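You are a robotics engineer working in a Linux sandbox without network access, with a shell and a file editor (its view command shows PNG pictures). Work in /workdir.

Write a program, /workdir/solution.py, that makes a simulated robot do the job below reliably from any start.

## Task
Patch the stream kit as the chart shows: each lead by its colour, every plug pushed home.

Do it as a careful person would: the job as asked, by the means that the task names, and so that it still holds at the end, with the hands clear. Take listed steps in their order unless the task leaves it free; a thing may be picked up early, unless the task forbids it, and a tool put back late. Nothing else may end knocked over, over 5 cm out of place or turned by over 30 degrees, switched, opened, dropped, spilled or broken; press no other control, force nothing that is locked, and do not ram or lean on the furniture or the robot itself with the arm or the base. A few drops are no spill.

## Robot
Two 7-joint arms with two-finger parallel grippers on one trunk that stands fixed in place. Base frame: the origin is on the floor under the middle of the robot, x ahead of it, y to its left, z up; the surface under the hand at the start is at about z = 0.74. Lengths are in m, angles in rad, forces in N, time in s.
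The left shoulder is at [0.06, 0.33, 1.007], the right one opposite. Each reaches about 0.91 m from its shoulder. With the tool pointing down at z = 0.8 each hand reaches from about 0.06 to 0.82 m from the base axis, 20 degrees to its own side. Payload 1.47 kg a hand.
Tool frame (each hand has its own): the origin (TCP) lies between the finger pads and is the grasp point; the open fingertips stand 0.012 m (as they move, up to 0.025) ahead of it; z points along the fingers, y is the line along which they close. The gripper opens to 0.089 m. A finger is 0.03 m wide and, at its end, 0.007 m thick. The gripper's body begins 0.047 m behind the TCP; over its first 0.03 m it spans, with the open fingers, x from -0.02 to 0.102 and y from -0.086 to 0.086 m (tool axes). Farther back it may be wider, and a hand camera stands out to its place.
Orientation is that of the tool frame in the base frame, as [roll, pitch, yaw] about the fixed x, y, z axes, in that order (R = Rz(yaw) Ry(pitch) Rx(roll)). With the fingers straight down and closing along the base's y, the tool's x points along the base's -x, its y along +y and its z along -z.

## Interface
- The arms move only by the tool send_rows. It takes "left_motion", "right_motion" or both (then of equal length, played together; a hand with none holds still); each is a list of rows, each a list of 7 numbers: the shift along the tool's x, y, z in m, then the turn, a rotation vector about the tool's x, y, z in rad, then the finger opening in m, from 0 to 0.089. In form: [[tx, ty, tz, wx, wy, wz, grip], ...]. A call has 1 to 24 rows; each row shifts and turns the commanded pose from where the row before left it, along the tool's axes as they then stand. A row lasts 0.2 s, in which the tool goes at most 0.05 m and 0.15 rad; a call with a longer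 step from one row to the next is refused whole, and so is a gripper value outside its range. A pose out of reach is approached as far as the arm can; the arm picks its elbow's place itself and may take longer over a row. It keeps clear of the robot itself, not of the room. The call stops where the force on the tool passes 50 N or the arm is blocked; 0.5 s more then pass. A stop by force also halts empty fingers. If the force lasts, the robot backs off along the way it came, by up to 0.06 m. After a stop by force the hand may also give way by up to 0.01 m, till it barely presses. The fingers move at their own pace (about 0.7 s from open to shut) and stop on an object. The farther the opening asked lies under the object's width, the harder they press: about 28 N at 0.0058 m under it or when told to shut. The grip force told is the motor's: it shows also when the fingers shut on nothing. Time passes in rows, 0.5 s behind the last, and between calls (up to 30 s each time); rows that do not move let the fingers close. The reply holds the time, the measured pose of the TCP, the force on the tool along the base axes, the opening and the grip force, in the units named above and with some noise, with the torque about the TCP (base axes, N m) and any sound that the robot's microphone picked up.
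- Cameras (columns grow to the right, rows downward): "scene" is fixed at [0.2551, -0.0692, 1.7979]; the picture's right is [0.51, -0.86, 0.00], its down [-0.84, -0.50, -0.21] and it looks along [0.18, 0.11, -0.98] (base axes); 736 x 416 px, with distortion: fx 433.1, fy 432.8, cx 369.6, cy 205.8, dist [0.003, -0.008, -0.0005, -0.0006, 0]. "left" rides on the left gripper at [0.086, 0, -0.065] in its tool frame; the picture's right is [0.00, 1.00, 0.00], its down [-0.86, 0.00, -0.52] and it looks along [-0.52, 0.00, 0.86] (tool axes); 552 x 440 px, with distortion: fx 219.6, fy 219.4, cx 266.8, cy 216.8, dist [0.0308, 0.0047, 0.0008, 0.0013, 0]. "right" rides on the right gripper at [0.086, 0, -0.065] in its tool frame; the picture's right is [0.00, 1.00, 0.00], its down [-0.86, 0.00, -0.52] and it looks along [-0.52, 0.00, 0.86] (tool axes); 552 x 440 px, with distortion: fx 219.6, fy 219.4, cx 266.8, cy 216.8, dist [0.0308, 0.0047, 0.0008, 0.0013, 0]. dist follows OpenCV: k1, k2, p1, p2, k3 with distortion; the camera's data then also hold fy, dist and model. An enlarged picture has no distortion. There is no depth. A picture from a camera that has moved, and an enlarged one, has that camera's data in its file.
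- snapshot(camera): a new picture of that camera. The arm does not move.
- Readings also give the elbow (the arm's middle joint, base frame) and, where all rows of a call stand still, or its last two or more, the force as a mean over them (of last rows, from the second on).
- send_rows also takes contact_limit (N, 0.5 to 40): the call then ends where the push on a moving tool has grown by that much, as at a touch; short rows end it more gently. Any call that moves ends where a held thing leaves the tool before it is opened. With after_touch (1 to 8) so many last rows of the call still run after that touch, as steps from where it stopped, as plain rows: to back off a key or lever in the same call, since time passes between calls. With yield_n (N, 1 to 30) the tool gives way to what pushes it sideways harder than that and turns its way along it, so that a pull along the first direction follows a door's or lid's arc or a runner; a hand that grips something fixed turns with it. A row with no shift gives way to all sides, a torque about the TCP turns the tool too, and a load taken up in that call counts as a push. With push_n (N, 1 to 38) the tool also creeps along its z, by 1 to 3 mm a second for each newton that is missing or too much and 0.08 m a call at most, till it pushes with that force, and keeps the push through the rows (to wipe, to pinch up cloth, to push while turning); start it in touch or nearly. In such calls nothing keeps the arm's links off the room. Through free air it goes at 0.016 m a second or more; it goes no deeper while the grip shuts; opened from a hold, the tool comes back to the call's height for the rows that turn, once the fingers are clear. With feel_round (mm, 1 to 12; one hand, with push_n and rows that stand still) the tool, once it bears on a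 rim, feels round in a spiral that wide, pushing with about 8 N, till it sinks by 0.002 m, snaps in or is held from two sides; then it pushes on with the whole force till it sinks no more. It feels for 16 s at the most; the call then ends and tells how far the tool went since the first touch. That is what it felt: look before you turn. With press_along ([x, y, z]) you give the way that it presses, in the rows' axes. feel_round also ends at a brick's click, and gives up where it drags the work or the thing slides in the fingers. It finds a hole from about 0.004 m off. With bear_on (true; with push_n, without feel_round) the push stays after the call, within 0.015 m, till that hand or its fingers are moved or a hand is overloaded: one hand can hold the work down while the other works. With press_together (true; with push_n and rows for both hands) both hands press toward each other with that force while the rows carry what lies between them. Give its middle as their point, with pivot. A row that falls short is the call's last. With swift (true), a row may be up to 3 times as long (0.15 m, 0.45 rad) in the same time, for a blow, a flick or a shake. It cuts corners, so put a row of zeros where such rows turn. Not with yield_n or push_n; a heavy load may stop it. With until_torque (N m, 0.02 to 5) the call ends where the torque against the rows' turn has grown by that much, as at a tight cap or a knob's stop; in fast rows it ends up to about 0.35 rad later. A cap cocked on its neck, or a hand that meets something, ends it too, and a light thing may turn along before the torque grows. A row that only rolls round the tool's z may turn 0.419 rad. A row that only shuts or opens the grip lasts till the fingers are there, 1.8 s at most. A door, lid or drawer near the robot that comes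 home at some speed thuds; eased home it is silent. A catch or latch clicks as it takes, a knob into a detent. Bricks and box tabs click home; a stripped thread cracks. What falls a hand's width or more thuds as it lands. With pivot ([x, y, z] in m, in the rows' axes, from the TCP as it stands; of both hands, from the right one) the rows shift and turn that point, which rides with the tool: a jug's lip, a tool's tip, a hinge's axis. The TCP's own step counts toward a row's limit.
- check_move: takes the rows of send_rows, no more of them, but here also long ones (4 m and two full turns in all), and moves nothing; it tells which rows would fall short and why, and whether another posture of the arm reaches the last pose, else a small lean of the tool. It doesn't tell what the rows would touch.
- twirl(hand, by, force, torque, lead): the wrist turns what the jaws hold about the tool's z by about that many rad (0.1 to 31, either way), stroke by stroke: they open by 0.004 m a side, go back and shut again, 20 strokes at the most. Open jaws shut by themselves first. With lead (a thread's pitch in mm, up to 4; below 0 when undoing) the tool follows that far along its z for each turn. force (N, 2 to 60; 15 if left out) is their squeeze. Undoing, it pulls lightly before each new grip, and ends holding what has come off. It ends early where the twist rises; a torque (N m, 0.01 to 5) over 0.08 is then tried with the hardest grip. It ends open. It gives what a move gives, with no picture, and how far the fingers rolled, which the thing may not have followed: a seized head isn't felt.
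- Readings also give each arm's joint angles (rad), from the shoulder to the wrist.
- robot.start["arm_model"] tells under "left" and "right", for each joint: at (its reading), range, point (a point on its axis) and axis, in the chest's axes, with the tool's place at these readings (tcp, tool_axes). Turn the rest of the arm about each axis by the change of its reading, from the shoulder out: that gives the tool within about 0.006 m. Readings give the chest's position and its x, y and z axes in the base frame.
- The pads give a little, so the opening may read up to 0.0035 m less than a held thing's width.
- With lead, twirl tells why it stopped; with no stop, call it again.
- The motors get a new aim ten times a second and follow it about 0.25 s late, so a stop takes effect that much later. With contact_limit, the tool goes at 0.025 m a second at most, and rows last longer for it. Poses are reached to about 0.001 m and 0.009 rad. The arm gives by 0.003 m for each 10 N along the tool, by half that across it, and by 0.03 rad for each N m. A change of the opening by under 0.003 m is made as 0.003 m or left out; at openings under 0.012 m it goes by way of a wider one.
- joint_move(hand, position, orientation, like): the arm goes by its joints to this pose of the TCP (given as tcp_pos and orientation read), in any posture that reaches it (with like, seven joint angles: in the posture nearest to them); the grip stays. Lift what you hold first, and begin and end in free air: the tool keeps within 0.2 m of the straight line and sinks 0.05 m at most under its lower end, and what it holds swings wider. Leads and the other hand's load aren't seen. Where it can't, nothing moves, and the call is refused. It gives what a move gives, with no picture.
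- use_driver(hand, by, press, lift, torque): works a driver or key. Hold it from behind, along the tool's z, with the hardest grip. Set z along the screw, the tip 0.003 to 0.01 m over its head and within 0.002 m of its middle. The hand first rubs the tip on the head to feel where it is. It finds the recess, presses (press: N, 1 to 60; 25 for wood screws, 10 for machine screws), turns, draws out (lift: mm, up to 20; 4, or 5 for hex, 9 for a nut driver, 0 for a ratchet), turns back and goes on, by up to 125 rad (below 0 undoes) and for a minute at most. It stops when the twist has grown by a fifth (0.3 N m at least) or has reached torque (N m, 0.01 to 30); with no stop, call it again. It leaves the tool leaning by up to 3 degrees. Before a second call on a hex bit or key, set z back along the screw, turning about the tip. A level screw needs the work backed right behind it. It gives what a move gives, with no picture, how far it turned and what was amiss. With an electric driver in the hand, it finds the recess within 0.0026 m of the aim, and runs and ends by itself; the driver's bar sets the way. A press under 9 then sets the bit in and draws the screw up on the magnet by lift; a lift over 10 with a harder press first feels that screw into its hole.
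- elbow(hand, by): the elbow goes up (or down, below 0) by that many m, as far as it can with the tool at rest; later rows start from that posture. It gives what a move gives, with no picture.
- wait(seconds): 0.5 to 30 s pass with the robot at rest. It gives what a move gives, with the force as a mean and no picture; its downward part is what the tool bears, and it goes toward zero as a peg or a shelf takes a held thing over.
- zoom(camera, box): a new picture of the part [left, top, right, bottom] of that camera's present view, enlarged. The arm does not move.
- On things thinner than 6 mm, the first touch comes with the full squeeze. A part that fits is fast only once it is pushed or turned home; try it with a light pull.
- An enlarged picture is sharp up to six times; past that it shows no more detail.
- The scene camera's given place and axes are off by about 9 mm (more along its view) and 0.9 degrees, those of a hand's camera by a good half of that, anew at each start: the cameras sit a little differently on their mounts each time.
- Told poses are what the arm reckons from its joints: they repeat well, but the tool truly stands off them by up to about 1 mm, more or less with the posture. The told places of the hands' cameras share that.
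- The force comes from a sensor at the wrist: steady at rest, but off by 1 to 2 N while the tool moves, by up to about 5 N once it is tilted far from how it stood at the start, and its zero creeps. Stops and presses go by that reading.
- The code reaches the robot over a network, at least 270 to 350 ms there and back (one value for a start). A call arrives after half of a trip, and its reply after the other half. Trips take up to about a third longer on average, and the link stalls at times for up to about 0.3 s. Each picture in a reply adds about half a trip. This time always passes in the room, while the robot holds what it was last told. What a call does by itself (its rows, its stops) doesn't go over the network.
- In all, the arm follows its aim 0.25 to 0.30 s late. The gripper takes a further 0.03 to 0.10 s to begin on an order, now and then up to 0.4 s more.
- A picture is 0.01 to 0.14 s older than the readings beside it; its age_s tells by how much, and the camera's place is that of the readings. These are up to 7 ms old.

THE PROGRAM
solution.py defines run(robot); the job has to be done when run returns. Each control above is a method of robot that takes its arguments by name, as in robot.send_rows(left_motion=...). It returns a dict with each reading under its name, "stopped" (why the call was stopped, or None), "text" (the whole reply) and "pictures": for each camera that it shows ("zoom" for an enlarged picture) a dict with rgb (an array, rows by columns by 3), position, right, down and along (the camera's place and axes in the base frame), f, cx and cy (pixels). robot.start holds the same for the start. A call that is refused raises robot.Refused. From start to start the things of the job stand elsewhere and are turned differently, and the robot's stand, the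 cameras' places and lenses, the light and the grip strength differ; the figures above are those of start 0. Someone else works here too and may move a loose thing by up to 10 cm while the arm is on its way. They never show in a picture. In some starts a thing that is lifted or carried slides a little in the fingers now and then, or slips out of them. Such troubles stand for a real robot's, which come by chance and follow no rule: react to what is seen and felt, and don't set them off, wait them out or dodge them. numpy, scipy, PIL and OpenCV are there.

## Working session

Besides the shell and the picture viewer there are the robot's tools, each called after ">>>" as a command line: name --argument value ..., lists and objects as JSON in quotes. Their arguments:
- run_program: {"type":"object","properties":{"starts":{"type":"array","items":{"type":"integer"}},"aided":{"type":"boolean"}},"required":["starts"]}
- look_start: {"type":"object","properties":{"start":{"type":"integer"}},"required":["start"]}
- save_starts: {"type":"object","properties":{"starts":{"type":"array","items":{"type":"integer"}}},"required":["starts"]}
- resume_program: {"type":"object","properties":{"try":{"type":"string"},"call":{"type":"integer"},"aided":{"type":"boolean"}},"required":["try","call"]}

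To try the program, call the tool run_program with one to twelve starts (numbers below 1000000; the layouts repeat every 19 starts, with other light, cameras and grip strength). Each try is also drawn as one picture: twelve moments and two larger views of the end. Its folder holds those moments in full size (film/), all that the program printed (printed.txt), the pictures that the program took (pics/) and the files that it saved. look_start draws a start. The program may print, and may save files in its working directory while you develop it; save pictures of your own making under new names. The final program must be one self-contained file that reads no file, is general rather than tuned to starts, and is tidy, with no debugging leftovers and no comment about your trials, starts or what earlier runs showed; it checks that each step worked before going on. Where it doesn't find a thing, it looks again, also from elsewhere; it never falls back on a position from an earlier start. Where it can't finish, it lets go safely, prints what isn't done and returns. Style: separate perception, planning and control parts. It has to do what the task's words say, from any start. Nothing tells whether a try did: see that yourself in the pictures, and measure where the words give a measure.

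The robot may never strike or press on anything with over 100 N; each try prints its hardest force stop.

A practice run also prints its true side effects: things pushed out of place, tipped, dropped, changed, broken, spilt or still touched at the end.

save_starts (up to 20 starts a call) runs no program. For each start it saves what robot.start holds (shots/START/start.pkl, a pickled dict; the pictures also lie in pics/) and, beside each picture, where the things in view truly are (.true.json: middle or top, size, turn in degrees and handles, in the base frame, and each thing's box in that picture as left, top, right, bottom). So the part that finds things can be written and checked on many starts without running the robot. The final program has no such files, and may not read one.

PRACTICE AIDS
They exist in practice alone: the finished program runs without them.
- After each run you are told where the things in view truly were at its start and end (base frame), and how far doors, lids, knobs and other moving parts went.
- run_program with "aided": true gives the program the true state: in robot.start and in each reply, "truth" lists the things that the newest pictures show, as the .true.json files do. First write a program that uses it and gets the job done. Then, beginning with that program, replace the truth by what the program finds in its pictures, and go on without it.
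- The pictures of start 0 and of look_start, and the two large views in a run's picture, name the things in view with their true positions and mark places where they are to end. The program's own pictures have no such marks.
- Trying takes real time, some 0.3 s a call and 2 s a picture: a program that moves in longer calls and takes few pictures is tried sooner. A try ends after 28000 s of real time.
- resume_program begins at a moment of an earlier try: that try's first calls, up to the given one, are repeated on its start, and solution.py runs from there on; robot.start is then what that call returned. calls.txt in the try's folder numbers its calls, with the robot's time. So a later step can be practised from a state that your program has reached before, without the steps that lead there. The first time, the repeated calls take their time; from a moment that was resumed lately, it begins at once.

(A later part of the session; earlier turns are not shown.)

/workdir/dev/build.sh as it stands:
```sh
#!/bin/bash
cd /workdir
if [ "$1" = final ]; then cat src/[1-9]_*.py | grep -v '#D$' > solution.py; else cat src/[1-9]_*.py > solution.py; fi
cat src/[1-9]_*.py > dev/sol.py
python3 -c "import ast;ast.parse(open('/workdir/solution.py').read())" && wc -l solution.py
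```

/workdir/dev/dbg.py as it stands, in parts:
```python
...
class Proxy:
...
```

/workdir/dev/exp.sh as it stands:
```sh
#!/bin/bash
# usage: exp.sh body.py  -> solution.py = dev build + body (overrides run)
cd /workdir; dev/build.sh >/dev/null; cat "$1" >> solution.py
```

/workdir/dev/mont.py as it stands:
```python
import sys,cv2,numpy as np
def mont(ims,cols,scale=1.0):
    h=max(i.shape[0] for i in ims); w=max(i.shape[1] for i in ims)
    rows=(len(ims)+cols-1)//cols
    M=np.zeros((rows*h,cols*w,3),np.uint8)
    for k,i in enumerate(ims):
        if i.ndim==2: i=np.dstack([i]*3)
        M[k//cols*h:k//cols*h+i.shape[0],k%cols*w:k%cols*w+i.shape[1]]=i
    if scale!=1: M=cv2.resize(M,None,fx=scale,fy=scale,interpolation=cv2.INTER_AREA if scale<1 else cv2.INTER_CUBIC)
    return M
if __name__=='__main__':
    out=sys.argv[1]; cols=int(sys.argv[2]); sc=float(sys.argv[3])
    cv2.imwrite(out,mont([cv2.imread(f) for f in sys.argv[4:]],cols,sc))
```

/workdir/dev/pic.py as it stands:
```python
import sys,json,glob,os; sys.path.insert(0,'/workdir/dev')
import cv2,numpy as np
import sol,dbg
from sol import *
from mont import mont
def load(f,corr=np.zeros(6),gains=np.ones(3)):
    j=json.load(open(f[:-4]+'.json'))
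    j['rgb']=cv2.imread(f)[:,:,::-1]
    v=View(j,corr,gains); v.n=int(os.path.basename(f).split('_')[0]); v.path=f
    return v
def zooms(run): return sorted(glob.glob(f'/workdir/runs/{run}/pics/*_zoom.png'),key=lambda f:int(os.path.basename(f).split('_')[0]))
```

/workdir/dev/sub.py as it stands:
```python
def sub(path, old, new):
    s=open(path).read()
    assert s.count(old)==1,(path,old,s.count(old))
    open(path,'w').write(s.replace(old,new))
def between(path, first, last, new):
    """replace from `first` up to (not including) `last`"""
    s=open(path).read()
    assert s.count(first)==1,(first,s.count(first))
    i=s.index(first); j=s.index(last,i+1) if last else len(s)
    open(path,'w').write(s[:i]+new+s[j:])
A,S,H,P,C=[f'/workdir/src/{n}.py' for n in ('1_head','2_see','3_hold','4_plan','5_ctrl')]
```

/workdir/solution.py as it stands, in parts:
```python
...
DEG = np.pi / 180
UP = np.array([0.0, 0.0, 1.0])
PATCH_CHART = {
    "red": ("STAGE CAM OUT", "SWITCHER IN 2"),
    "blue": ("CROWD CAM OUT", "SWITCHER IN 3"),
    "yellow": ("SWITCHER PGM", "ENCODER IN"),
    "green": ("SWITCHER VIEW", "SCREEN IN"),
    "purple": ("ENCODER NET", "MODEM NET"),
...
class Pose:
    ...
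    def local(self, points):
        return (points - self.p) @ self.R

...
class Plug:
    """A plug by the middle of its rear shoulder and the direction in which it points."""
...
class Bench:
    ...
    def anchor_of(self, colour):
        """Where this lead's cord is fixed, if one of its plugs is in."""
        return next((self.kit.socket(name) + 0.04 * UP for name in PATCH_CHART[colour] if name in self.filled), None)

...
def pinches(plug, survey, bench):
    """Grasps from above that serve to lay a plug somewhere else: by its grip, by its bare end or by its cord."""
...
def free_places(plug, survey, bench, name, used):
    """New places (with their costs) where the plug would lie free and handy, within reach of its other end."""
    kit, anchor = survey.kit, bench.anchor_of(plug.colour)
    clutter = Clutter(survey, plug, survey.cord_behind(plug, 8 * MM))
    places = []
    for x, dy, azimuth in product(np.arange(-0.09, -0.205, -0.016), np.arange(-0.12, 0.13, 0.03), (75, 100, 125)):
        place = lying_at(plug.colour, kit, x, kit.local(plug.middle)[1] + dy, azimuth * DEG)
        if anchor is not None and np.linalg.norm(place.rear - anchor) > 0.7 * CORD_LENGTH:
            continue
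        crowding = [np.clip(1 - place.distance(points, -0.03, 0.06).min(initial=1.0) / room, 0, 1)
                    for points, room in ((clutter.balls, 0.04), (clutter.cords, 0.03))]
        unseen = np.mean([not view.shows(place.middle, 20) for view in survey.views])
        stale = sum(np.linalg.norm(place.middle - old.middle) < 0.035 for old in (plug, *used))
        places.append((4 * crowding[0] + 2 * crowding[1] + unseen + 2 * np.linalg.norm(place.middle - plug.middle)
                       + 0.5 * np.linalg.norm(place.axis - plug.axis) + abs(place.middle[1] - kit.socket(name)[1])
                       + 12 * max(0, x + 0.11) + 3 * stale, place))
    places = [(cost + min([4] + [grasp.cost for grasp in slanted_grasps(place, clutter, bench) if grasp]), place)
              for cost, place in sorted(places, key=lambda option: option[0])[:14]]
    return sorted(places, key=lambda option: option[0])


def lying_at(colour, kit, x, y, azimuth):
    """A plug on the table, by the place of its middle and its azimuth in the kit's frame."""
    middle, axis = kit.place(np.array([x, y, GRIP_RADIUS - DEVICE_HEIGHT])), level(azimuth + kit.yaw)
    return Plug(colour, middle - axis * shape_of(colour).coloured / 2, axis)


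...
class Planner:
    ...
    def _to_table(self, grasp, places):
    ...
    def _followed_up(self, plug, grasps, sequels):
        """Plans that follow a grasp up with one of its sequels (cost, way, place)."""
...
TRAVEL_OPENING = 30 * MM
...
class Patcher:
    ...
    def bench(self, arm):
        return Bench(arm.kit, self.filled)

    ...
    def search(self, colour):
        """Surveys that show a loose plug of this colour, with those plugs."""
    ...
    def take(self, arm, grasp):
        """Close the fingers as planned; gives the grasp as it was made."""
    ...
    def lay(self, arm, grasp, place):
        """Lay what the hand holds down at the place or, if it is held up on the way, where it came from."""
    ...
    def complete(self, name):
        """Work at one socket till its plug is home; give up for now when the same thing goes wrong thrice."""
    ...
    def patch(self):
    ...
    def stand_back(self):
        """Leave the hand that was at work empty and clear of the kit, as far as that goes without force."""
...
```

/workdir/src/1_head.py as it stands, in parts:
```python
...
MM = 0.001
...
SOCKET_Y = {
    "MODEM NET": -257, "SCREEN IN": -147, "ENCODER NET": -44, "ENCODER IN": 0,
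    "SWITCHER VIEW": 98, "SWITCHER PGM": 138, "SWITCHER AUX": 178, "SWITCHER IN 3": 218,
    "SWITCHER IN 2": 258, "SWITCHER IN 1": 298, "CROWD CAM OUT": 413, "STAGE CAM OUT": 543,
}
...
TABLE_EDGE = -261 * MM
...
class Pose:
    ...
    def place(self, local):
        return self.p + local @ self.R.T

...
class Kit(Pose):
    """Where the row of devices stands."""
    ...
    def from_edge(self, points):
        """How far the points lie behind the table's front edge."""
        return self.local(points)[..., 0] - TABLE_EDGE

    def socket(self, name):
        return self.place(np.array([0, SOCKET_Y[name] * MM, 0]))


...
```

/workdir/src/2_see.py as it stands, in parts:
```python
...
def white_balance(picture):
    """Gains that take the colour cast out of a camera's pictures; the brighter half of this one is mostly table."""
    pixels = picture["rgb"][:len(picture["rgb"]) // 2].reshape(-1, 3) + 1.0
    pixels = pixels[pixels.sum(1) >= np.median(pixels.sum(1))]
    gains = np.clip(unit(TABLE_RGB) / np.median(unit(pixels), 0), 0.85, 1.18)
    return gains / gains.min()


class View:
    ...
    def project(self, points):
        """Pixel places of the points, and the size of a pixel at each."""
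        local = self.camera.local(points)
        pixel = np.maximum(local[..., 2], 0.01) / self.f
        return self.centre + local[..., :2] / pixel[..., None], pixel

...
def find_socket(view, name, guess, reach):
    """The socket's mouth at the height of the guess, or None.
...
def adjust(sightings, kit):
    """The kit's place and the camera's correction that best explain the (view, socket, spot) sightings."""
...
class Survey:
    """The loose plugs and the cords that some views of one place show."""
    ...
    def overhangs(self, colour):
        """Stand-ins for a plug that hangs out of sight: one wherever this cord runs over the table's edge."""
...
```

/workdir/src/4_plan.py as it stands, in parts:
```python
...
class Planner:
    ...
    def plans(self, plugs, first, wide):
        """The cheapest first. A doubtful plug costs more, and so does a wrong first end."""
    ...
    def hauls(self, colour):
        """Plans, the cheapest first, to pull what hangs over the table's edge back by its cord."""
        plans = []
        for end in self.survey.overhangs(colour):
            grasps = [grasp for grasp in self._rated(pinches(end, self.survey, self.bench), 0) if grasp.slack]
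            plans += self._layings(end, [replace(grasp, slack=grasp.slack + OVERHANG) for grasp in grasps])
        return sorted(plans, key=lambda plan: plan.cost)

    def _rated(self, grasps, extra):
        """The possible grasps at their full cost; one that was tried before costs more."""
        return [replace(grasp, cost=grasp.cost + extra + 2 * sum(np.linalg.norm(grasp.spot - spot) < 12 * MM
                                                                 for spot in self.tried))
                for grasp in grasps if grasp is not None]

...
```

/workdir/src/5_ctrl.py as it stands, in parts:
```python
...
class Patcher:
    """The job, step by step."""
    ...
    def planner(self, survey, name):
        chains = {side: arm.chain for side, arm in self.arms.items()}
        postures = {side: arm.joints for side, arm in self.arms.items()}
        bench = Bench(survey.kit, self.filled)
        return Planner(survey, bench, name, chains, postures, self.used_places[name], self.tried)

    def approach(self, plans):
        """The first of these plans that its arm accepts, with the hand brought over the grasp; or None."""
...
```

```bash
cd /workdir && cat > dev/recal.py <<'E'
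"""state of a final-build run, rebuilt from its pictures: recal.py RUNDIR START x y -> dev/state_START.pkl"""
import sys; sys.path.insert(0,'/workdir/dev')
from pic import *
import pickle
run,start,x,y=sys.argv[1],sys.argv[2],float(sys.argv[3]),float(sys.argv[4])
st=pickle.load(open(f'/workdir/shots/{start}/start.pkl','rb'))
fs=[f for f in zooms(run)[:30] if abs(json.load(open(f[:-4]+'.json'))['f']/(219.6*552/170)-1)<0.045][:20]
print([os.path.basename(f) for f in fs])
out={}
for side,files in (('right',fs[:10]),('left',fs[10:20])):
    kit0=Kit(np.array([x,y,0.785]),np.eye(3)); kit=kit0; corr=np.zeros(6); sg=[]
    for f in files:
        v=load(f,corr,white_balance(st['pictures'][side]))
        for name in SOCKET_Y:
            s=find_socket(v,name,kit.socket(name),12*MM)
            if s is not None: sg.append((v,name,s))
        if sg: kit,corr=adjust(sg,kit0)
    print(side,kit.p,kit.yaw,corr/MM,len(sg))
    out[side]=(kit.p,kit.R,corr)
pickle.dump(out,open(f'/workdir/dev/state_{start}.pkl','wb'))
E
python3 dev/recal.py 040_start306 306 0.462 -0.178 && cat > /tmp/t.py <<'E'
import sys; sys.path.insert(0,'/workdir/dev')
from pic import *
import pickle,time
st=pickle.load(open('/workdir/shots/306/start.pkl','rb')); S=pickle.load(open('/workdir/dev/state_306.pkl','rb'))
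class R0: start=st
p=Patcher(R0)
for s,a in p.arms.items(): a.kit=Kit(*S[s][:2]); a.correction=S[s][2]
for n in p.order[:8]: p.filled[n]=None
arm=p.arms['left']
ims=[]
for trio in ((544,546,549),(564,566,568)):
    vs=[load(f'/workdir/runs/040_start306/pics/{n}_zoom.png',arm.correction,arm.gains) for n in trio]
    sv=Survey(vs,arm.kit,p.filled)
    print([(q.colour,q.middle,q.score) for q in sv.plugs])
    ends=sv.overhangs('blue'); print([(e.rear,e.axis) for e in ends], sv.overhangs('red'))
    t=time.time(); plans=p.planner(sv,'CROWD CAM OUT').hauls('blue'); print(time.time()-t)
    for pl in plans[:4]: print(pl.side,round(pl.cost,2),pl.grasp.slack,pl.grasp.spot,pl.place.middle,pl.place.axis,[w.p for w in pl.way])
    for v in vs:
        im=np.ascontiguousarray(v.rgb[:,:,::-1]).copy()
        for u in v.project(sv.cords['blue'])[0]: cv2.circle(im,tuple(u.astype(int)),1,(255,255,255),-1)
        for e in ends:
            a,b=v.project(np.array([e.rear,e.tip]))[0].astype(int); cv2.arrowedLine(im,tuple(a),tuple(b),(0,255,255),1)
        if plans:
            cv2.circle(im,tuple(v.project(plans[0].grasp.spot)[0].astype(int)),5,(0,255,0),2)
            a,b=v.project(np.array([plans[0].place.rear,plans[0].place.tip]))[0].astype(int); cv2.arrowedLine(im,tuple(a),tuple(b),(0,255,0),2)
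        ims.append(im)
cv2.imwrite('/workdir/v/a.png',mont(ims,3,0.9))
E
python3 /tmp/t.py
```

```text
['016_zoom.png', '018_zoom.png', '021_zoom.png', '023_zoom.png', '026_zoom.png', '028_zoom.png', '031_zoom.png', '033_zoom.png', '036_zoom.png', '038_zoom.png', '042_zoom.png', '044_zoom.png', '047_zoom.png', '053_zoom.png', '058_zoom.png', '060_zoom.png', '063_zoom.png', '065_zoom.png', '068_zoom.png', '070_zoom.png']
right [ 0.4617 -0.1782  0.7851] 0.0003944298180455076 [ 4.3617 -0.7427  9.0628  0.9329  6.0786 -0.0903] 24
left [ 0.459  -0.1787  0.785 ] -0.0019852451137040913 [-6.2723  4.9296  0.1681  7.3525  2.4898  8.1834] 29
[]
[(array([0.1894, 0.076 , 0.7465]), array([-0.9497,  0.3131,  0.    ]))] []
2.264517307281494
left 4.0 0.116 [0.2127 0.068  0.7438] [ 0.2574 -0.0104  0.7475] [-0.5719  0.8203  0.    ] [array([0.2127, 0.068 , 0.9211]), array([0.2266, 0.0336, 0.9188]), array([ 0.2791, -0.0416,  0.766 ])]
left 4.01 0.116 [0.2127 0.068  0.7438] [ 0.2734 -0.0104  0.7475] [-0.5719  0.8203  0.    ] [array([0.2127, 0.068 , 0.9211]), array([0.2426, 0.0336, 0.9188]), array([ 0.2951, -0.0416,  0.766 ])]
left 4.02 0.116 [0.2127 0.068  0.7438] [ 0.2574 -0.0104  0.7475] [-0.5719  0.8203  0.    ] [array([0.2127, 0.068 , 0.9211]), array([0.2266, 0.0336, 0.9188]), array([ 0.2791, -0.0416,  0.766 ])]
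left 4.03 0.116 [0.2127 0.068  0.7438] [ 0.2734 -0.0104  0.7475] [-0.5719  0.8203  0.    ] [array([0.2127, 0.068 , 0.9211]), array([0.2426, 0.0336, 0.9188]), array([ 0.2951, -0.0416,  0.766 ])]
[('red', array([0.299 , 0.2371, 0.7475]), np.float64(0.9036473452862926))]
[(array([0.1896, 0.0763, 0.745 ]), array([-0.9478,  0.319 ,  0.    ]))] []
1.8348875045776367
left 4.0 0.116 [0.2126 0.0681 0.7427] [0.3376 0.1098 0.7475] [-0.1717  0.9852  0.    ] [array([0.2126, 0.0681, 0.92  ]), array([0.3284, 0.1627, 0.9188]), array([0.3441, 0.0724, 0.766 ])]
left 4.01 0.116 [0.2126 0.0681 0.7427] [0.2576 0.11   0.7475] [0.2607 0.9654 0.    ] [array([0.2126, 0.0681, 0.92  ]), array([0.2716, 0.1618, 0.9188]), array([0.2477, 0.0733, 0.766 ])]
left 4.01 0.116 [0.2126 0.0681 0.7427] [0.3376 0.1098 0.7475] [-0.1717  0.9852  0.    ] [array([0.2126, 0.0681, 0.92  ]), array([0.3284, 0.1627, 0.9188]), array([0.3441, 0.0724, 0.766 ])]
left 4.02 0.116 [0.2126 0.0681 0.7427] [0.2576 0.11   0.7475] [0.2607 0.9654 0.    ] [array([0.2126, 0.0681, 0.92  ]), array([0.2716, 0.1618, 0.9188]), array([0.2477, 0.0733, 0.766 ])]
```

View /workdir/v/a.png

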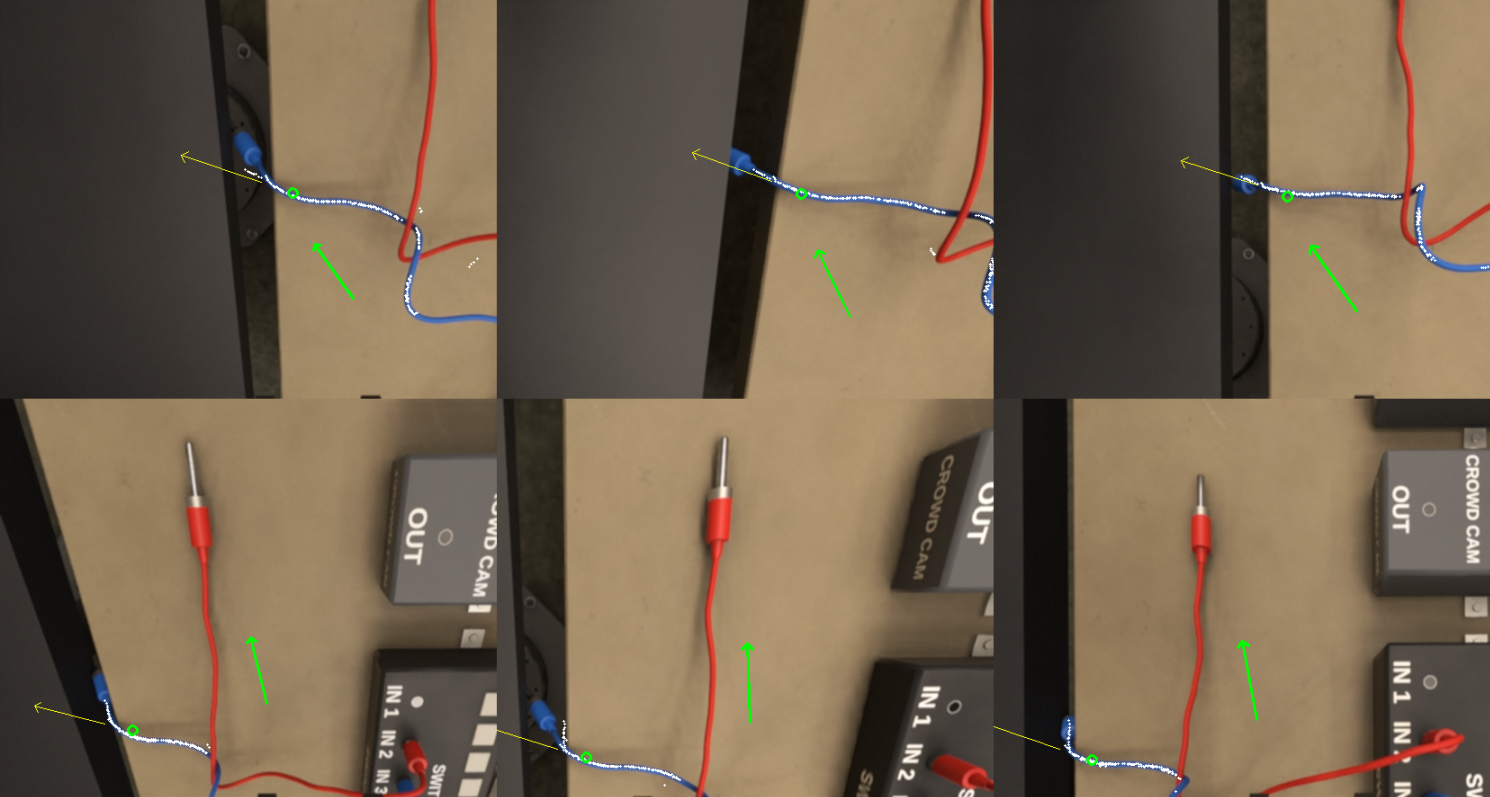

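```bash
cd /workdir && cat > /tmp/e2.py <<'E'
import sys; sys.path.insert(0,'/workdir/dev')
from sub import *
sub(P,'''    places = []
    for x, dy, azimuth in product(np.arange(-0.09, -0.205, -0.016), np.arange(-0.12, 0.13, 0.03), (75, 100, 125)):
''','''    places, front = [], TABLE_EDGE + (0.12 if kit.from_edge(plug.middle) < 0.02 else 0.056)
    for x, dy, azimuth in product(np.arange(-0.09, front, -0.016), np.arange(-0.12, 0.13, 0.03), (75, 100, 125)):
''')
E
python3 /tmp/e2.py && cat > /tmp/body306.py <<'E'


def run(robot):
    import pickle
    robot = Proxy(robot)
    class R0: start = pickle.load(open('/workdir/shots/306/start.pkl','rb'))
    S = pickle.load(open('/workdir/dev/state_306.pkl','rb'))
    p = Patcher(R0)
    for s, a in p.arms.items():
        a.robot = robot; a.readings.update(robot.start); a.opening = TRAVEL_OPENING
        a.kit = Kit(*S[s][:2]); a.correction = S[s][2]
    for n in p.order[:8]:
        p.filled[n] = Plug(p.colour_for[n], a.kit.socket(n) + 0.03 * UP, -UP); p.home.add(n); p.snapped.add(n)
    p.active = 'left'
    for n in p.order[8:]:
        p.complete(n)
    p.stand_back()
    print(sorted(set(p.order) - p.home))
E
dev/exp.sh /tmp/body306.py; tail -3 solution.py
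```

```text
        p.complete(n)
    p.stand_back()
    print(sorted(set(p.order) - p.home))
```

>>> resume_program --try "040_start306" --call 485 --aided true

```text
start 306: the program ran to its end; ended at 1390 s after 136 calls; force stops 0; side effects: none; picture: runs/042_start306/film.png
truly, at the start (base frame, m): red lead middle [0.299, 0.09, 0.744]; red plug middle [0.281, 0.227, 0.748], turned -71.0 degrees; red plug middle [0.328, 0.225, 0.747], turned 69.0 degrees; blue lead middle [0.282, 0.224, 0.757]; blue plug middle [0.241, 0.343, 0.747], turned 23.0 degrees; blue plug middle [0.284, 0.359, 0.747], turned -163.0 degrees; yellow lead middle [0.254, -0.1, 0.743]; yellow plug middle [0.244, 0.039, 0.747], turned 11.0 degrees; yellow plug middle [0.29, 0.031, 0.748], turned -21.0 degrees; green lead middle [0.381, -0.272, 0.743]; green plug middle [0.367, -0.134, 0.747], turned 16.0 degrees; green plug middle [0.413, -0.137, 0.747], turned 50.0 degrees; purple lead middle [0.246, -0.348, 0.743]; purple plug middle [0.235, -0.219, 0.747], turned -81.0 degrees; purple plug middle [0.281, -0.223, 0.747], turned -106.0 degrees; patch chart middle [0.663, -0.008, 0.873], turned -93.0 degrees
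truly, at the end (base frame, m): red lead middle [0.424, 0.256, 0.814]; red plug middle [0.462, 0.365, 0.79], turned 112.0 degrees; red plug middle [0.33, 0.338, 0.748], turned -162.0 degrees; blue lead middle [0.429, 0.114, 0.802]; blue plug middle [0.462, 0.235, 0.79], turned 88.0 degrees; blue plug middle [0.462, 0.04, 0.79], turned -83.0 degrees; yellow lead middle [0.357, -0.169, 0.773]; yellow plug middle [0.267, 0.005, 0.748], turned 26.0 degrees; yellow plug middle [0.462, -0.178, 0.79], turned -76.0 degrees; green lead middle [0.39, -0.364, 0.778]; green plug middle [0.333, -0.204, 0.748], turned 11.0 degrees; green plug middle [0.462, -0.325, 0.79], turned -61.0 degrees; purple lead middle [0.431, -0.345, 0.811]; purple plug middle [0.462, -0.222, 0.799], turned 90.0 degrees; purple plug middle [0.462, -0.435, 0.799], turned -91.0 degrees
[]
```

```bash
cd /workdir && ls runs | tail -3 && grep -v '^\[.*\]          \. \|      fit\|      socket\|      covered\|      standing\|   push' runs/042_start306/dbg.txt | cut -c1-260 | head -60; head -3 runs/042_start306/calls.txt; sed -n 480,488p runs/042_start306/calls.txt
```

```text
040_start310
040_start311
042_start306
[  0    0.0] ===== CROWD CAM OUT
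[  8 1096.3] SURVEY [0.3427 0.159  0.75  ] [('red', [0.416, 0.248, 0.75], 71, 3, 0.78), ('red', [0.399, 0.257, 0.748], 62, 0, 0.75), ('blue', [0.342, 0.192, 0.751], 92, -5, 0.9)]
[  8 1096.3] PLAN left plug [0.3418 0.1918 0.7507] width 0.015 slack 0.0 open 0.038 angle 32 cost 2.38 2.58 [-0.7  -0.88  1.49  2.33  0.02  1.32  1.89] None
[ 12 1107.3]    relook 0.9 moved [ 0.1528 -0.9191 -0.0041] -0.8
[ 17 1116.3]    held 0.6 False dtip [-0.9 -3.  -1.4] dang -0.1
[ 18 1116.3]    carry 95 0.02
[ 24 1135.6]    held 0.58 False dtip [-0.4 -2.6 -0.9] dang -0.0
[ 24 1135.6]    socket off [ 0.5133 -0.3416  0.6125]
[ 27 1143.1]    tip [ 0.5  0.5 -1.4] [-0.8  0.6  4.2]
[ 31 1149.5]    tip [ 0.6 -0.2 -1.2] [-1.3  0.6  4.9]
[ 34 1154.0]    tip [-0.3 -0.5 -6.8] [-0.1 -0.1 -0.1]
[ 34 1154.0]    entered -3 0.0
[ 45 1174.8]    JUDGE CROWD CAM OUT 0.91 0.5
[ 48 1182.2] ===== STAGE CAM OUT
[ 56 1191.6] SURVEY [0.3883 0.2319 0.75  ] [('red', [0.356, 0.251, 0.748], 77, 0, 0.9), ('red', [0.42, 0.267, 0.748], 88, 0, 0.84), ('blue', [0.422, 0.134, 0.764], -59, -44, 0.4)]
[ 56 1191.6] PLAN left lay [0.4201 0.2668 0.7475] width 0.00635 slack 0.0 open 0.024 angle -90 cost 0.92 3.39 [ 0.34 -0.32 -0.26  2.48 -0.1   0.98 -1.44] [0.322  0.327  0.7475]
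[ 60 1207.5]    relook 0.87 moved [2.0534 2.2023 0.011 ] -0.4
[ 71 1237.1] ===== STAGE CAM OUT
[ 79 1249.5] SURVEY [0.3324 0.265  0.75  ] [('red', [0.321, 0.323, 0.748], 106, 0, 0.89), ('red', [0.342, 0.302, 0.748], 82, 0, 0.77)]
[ 79 1249.5] PLAN left lay [0.3211 0.3233 0.7475] width 0.015 slack 0.0 open 0.027 angle -64 cost 1.52 4.55 [ 0.31 -0.51  0.04  2.62 -0.35  1.32 -0.81] [0.2739 0.2633 0.7475]
[ 83 1268.5]    relook 0.8 moved [1.7803 2.2314 0.0061] -0.7
[ 93 1295.3] ===== STAGE CAM OUT
[101 1307.8] SURVEY [0.3162 0.2338 0.75  ] [('red', [0.339, 0.303, 0.748], 91, 0, 0.91), ('red', [0.268, 0.267, 0.748], 141, 0, 0.9)]
[101 1307.8] PLAN left plug [0.2683 0.2672 0.7475] width 0.015 slack 0.0 open 0.033 angle 37 cost 0.64 0.82 [-1.22 -0.82  1.52  2.22  0.24  1.82  2.34] None
[105 1321.1]    relook 0.93 moved [ 2.0933 -2.4299  0.0074] 0.3
[110 1330.0]    held 0.7 False dtip [-0.5 -2.8  0. ] dang -0.2
[111 1330.0]    carry 95 0.17
[118 1353.4]    held 0.65 False dtip [-0.4 -3.2 -0.7] dang 0.0
[118 1353.4]    socket off [ 0.4697 -0.4155  0.7512]
[121 1360.8]    tip [  0.   -0.6 -11.8] [-3.  -0.2  5.6]
[121 1360.8]    entered 0 0.0
[130 1377.8]    JUDGE STAGE CAM OUT 0.91 0.6
1 1.6 s send_rows
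2 3.2 s send_rows
3 4.5 s send_rows
480 1077.4 s send_rows
481 1079.9 s send_rows
482 1080.3 s zoom
483 1083.7 s send_rows
484 1087.2 s send_rows
485 1087.5 s zoom
486 1089.7 s joint_move
487 1090.1 s zoom
488 1091.6 s joint_move
```

View /workdir/runs/042_start306/film.png

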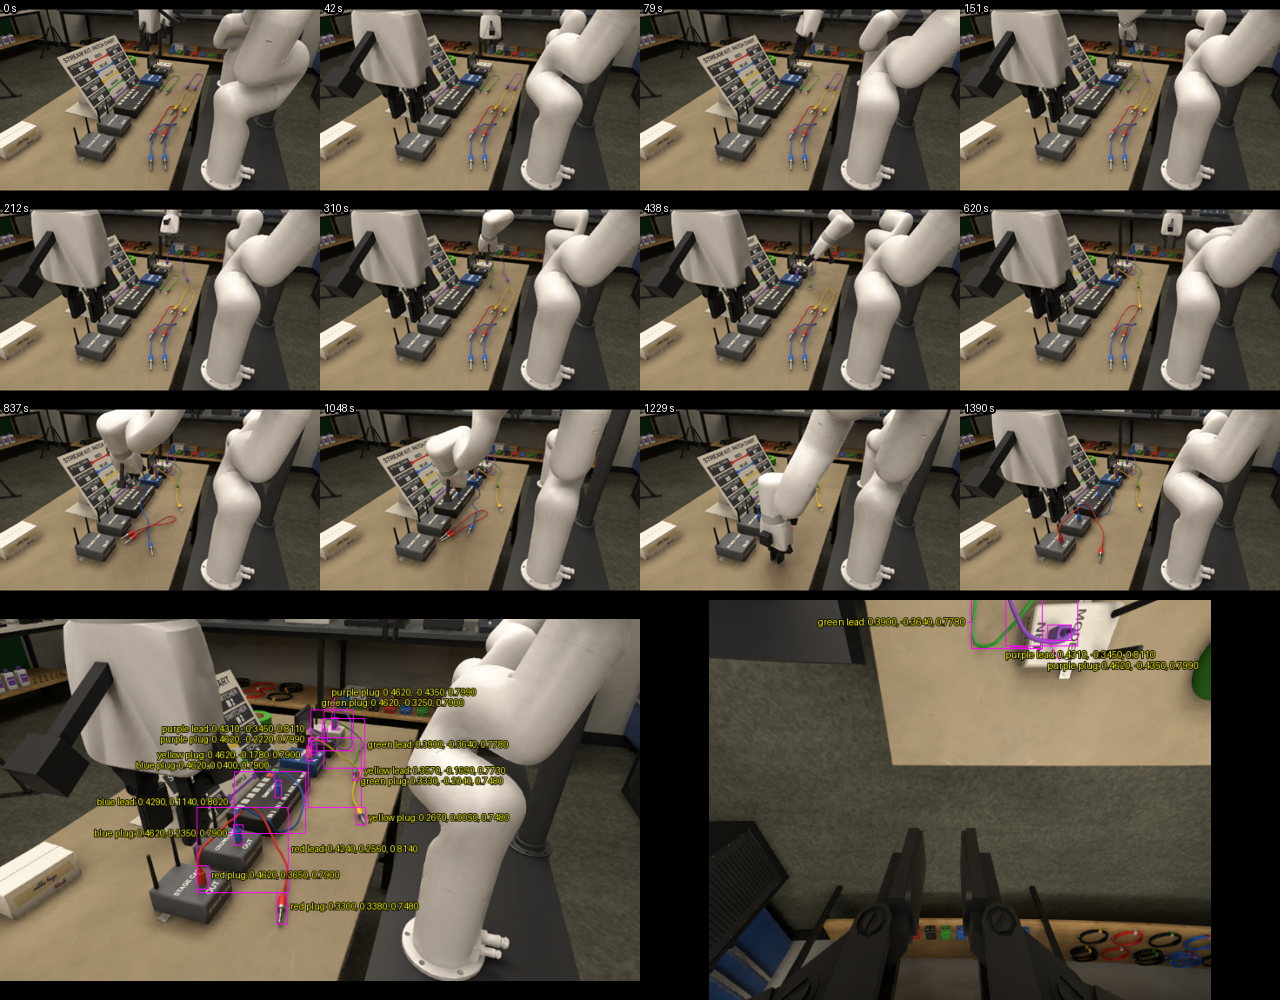

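```bash
cd /workdir && cat > dev/body_hang.py <<'E'


class Tester(Patcher):
    dumped = set()
    random = np.random.default_rng()

    def dump(self, name):
        colour = self.colour_for[name]
        for survey, plugs in islice(self.search(colour), 1):
            planner, plug, kit = self.planner(survey, name), plugs[0], survey.kit
            ya = kit.local(planner.bench.anchor_of(colour))[1]
            out = min(self.random.uniform(0.03, 0.11), kit.p[0] + TABLE_EDGE - 0.17)
            dy = self.random.uniform(0.0, 0.12)
            places = [(0, lying_at(colour, kit, TABLE_EDGE - out, ya + dy, az * DEG)) for az in (175, 150)]
            grasps = [g for g in planner._rated(pinches(plug, survey, planner.bench), 0) if not g.slack]
            plans = sorted(planner._followed_up(plug, grasps, lambda g: planner._to_table(g, places)), key=lambda p: p.cost)
            plan = self.approach(plans)
            say('DUMP', colour, round(out, 3), round(dy, 3), plan is not None)
            if plan is not None:
                arm = self.arms[plan.side]
                self.lay(arm, self.take(arm, plan.grasp), plan.place)
                self.last_seen[colour] = [plug.middle]

    def complete(self, name):
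        colour = self.colour_for[name]
        if name not in self.filled and colour not in self.dumped and any(n in self.home for n in PATCH_CHART[colour]):
            self.dumped.add(colour)
            try:
                self.dump(name)
            except Setback as e:
                say('DUMP failed', e)
        super().complete(name)


def run(robot):
    robot = Proxy(robot)
    patcher = Tester(robot)
    try:
        patcher.patch()
    except (Setback, Caught, robot.Refused) as trouble:
        print(f"Stopped: {trouble}.")
    patcher.stand_back()
    print('missing', [name for name in patcher.order if name not in patcher.home])
E
dev/exp.sh dev/body_hang.py; python3 -c "import ast;ast.parse(open('solution.py').read())"
```

```text
(no output)
```

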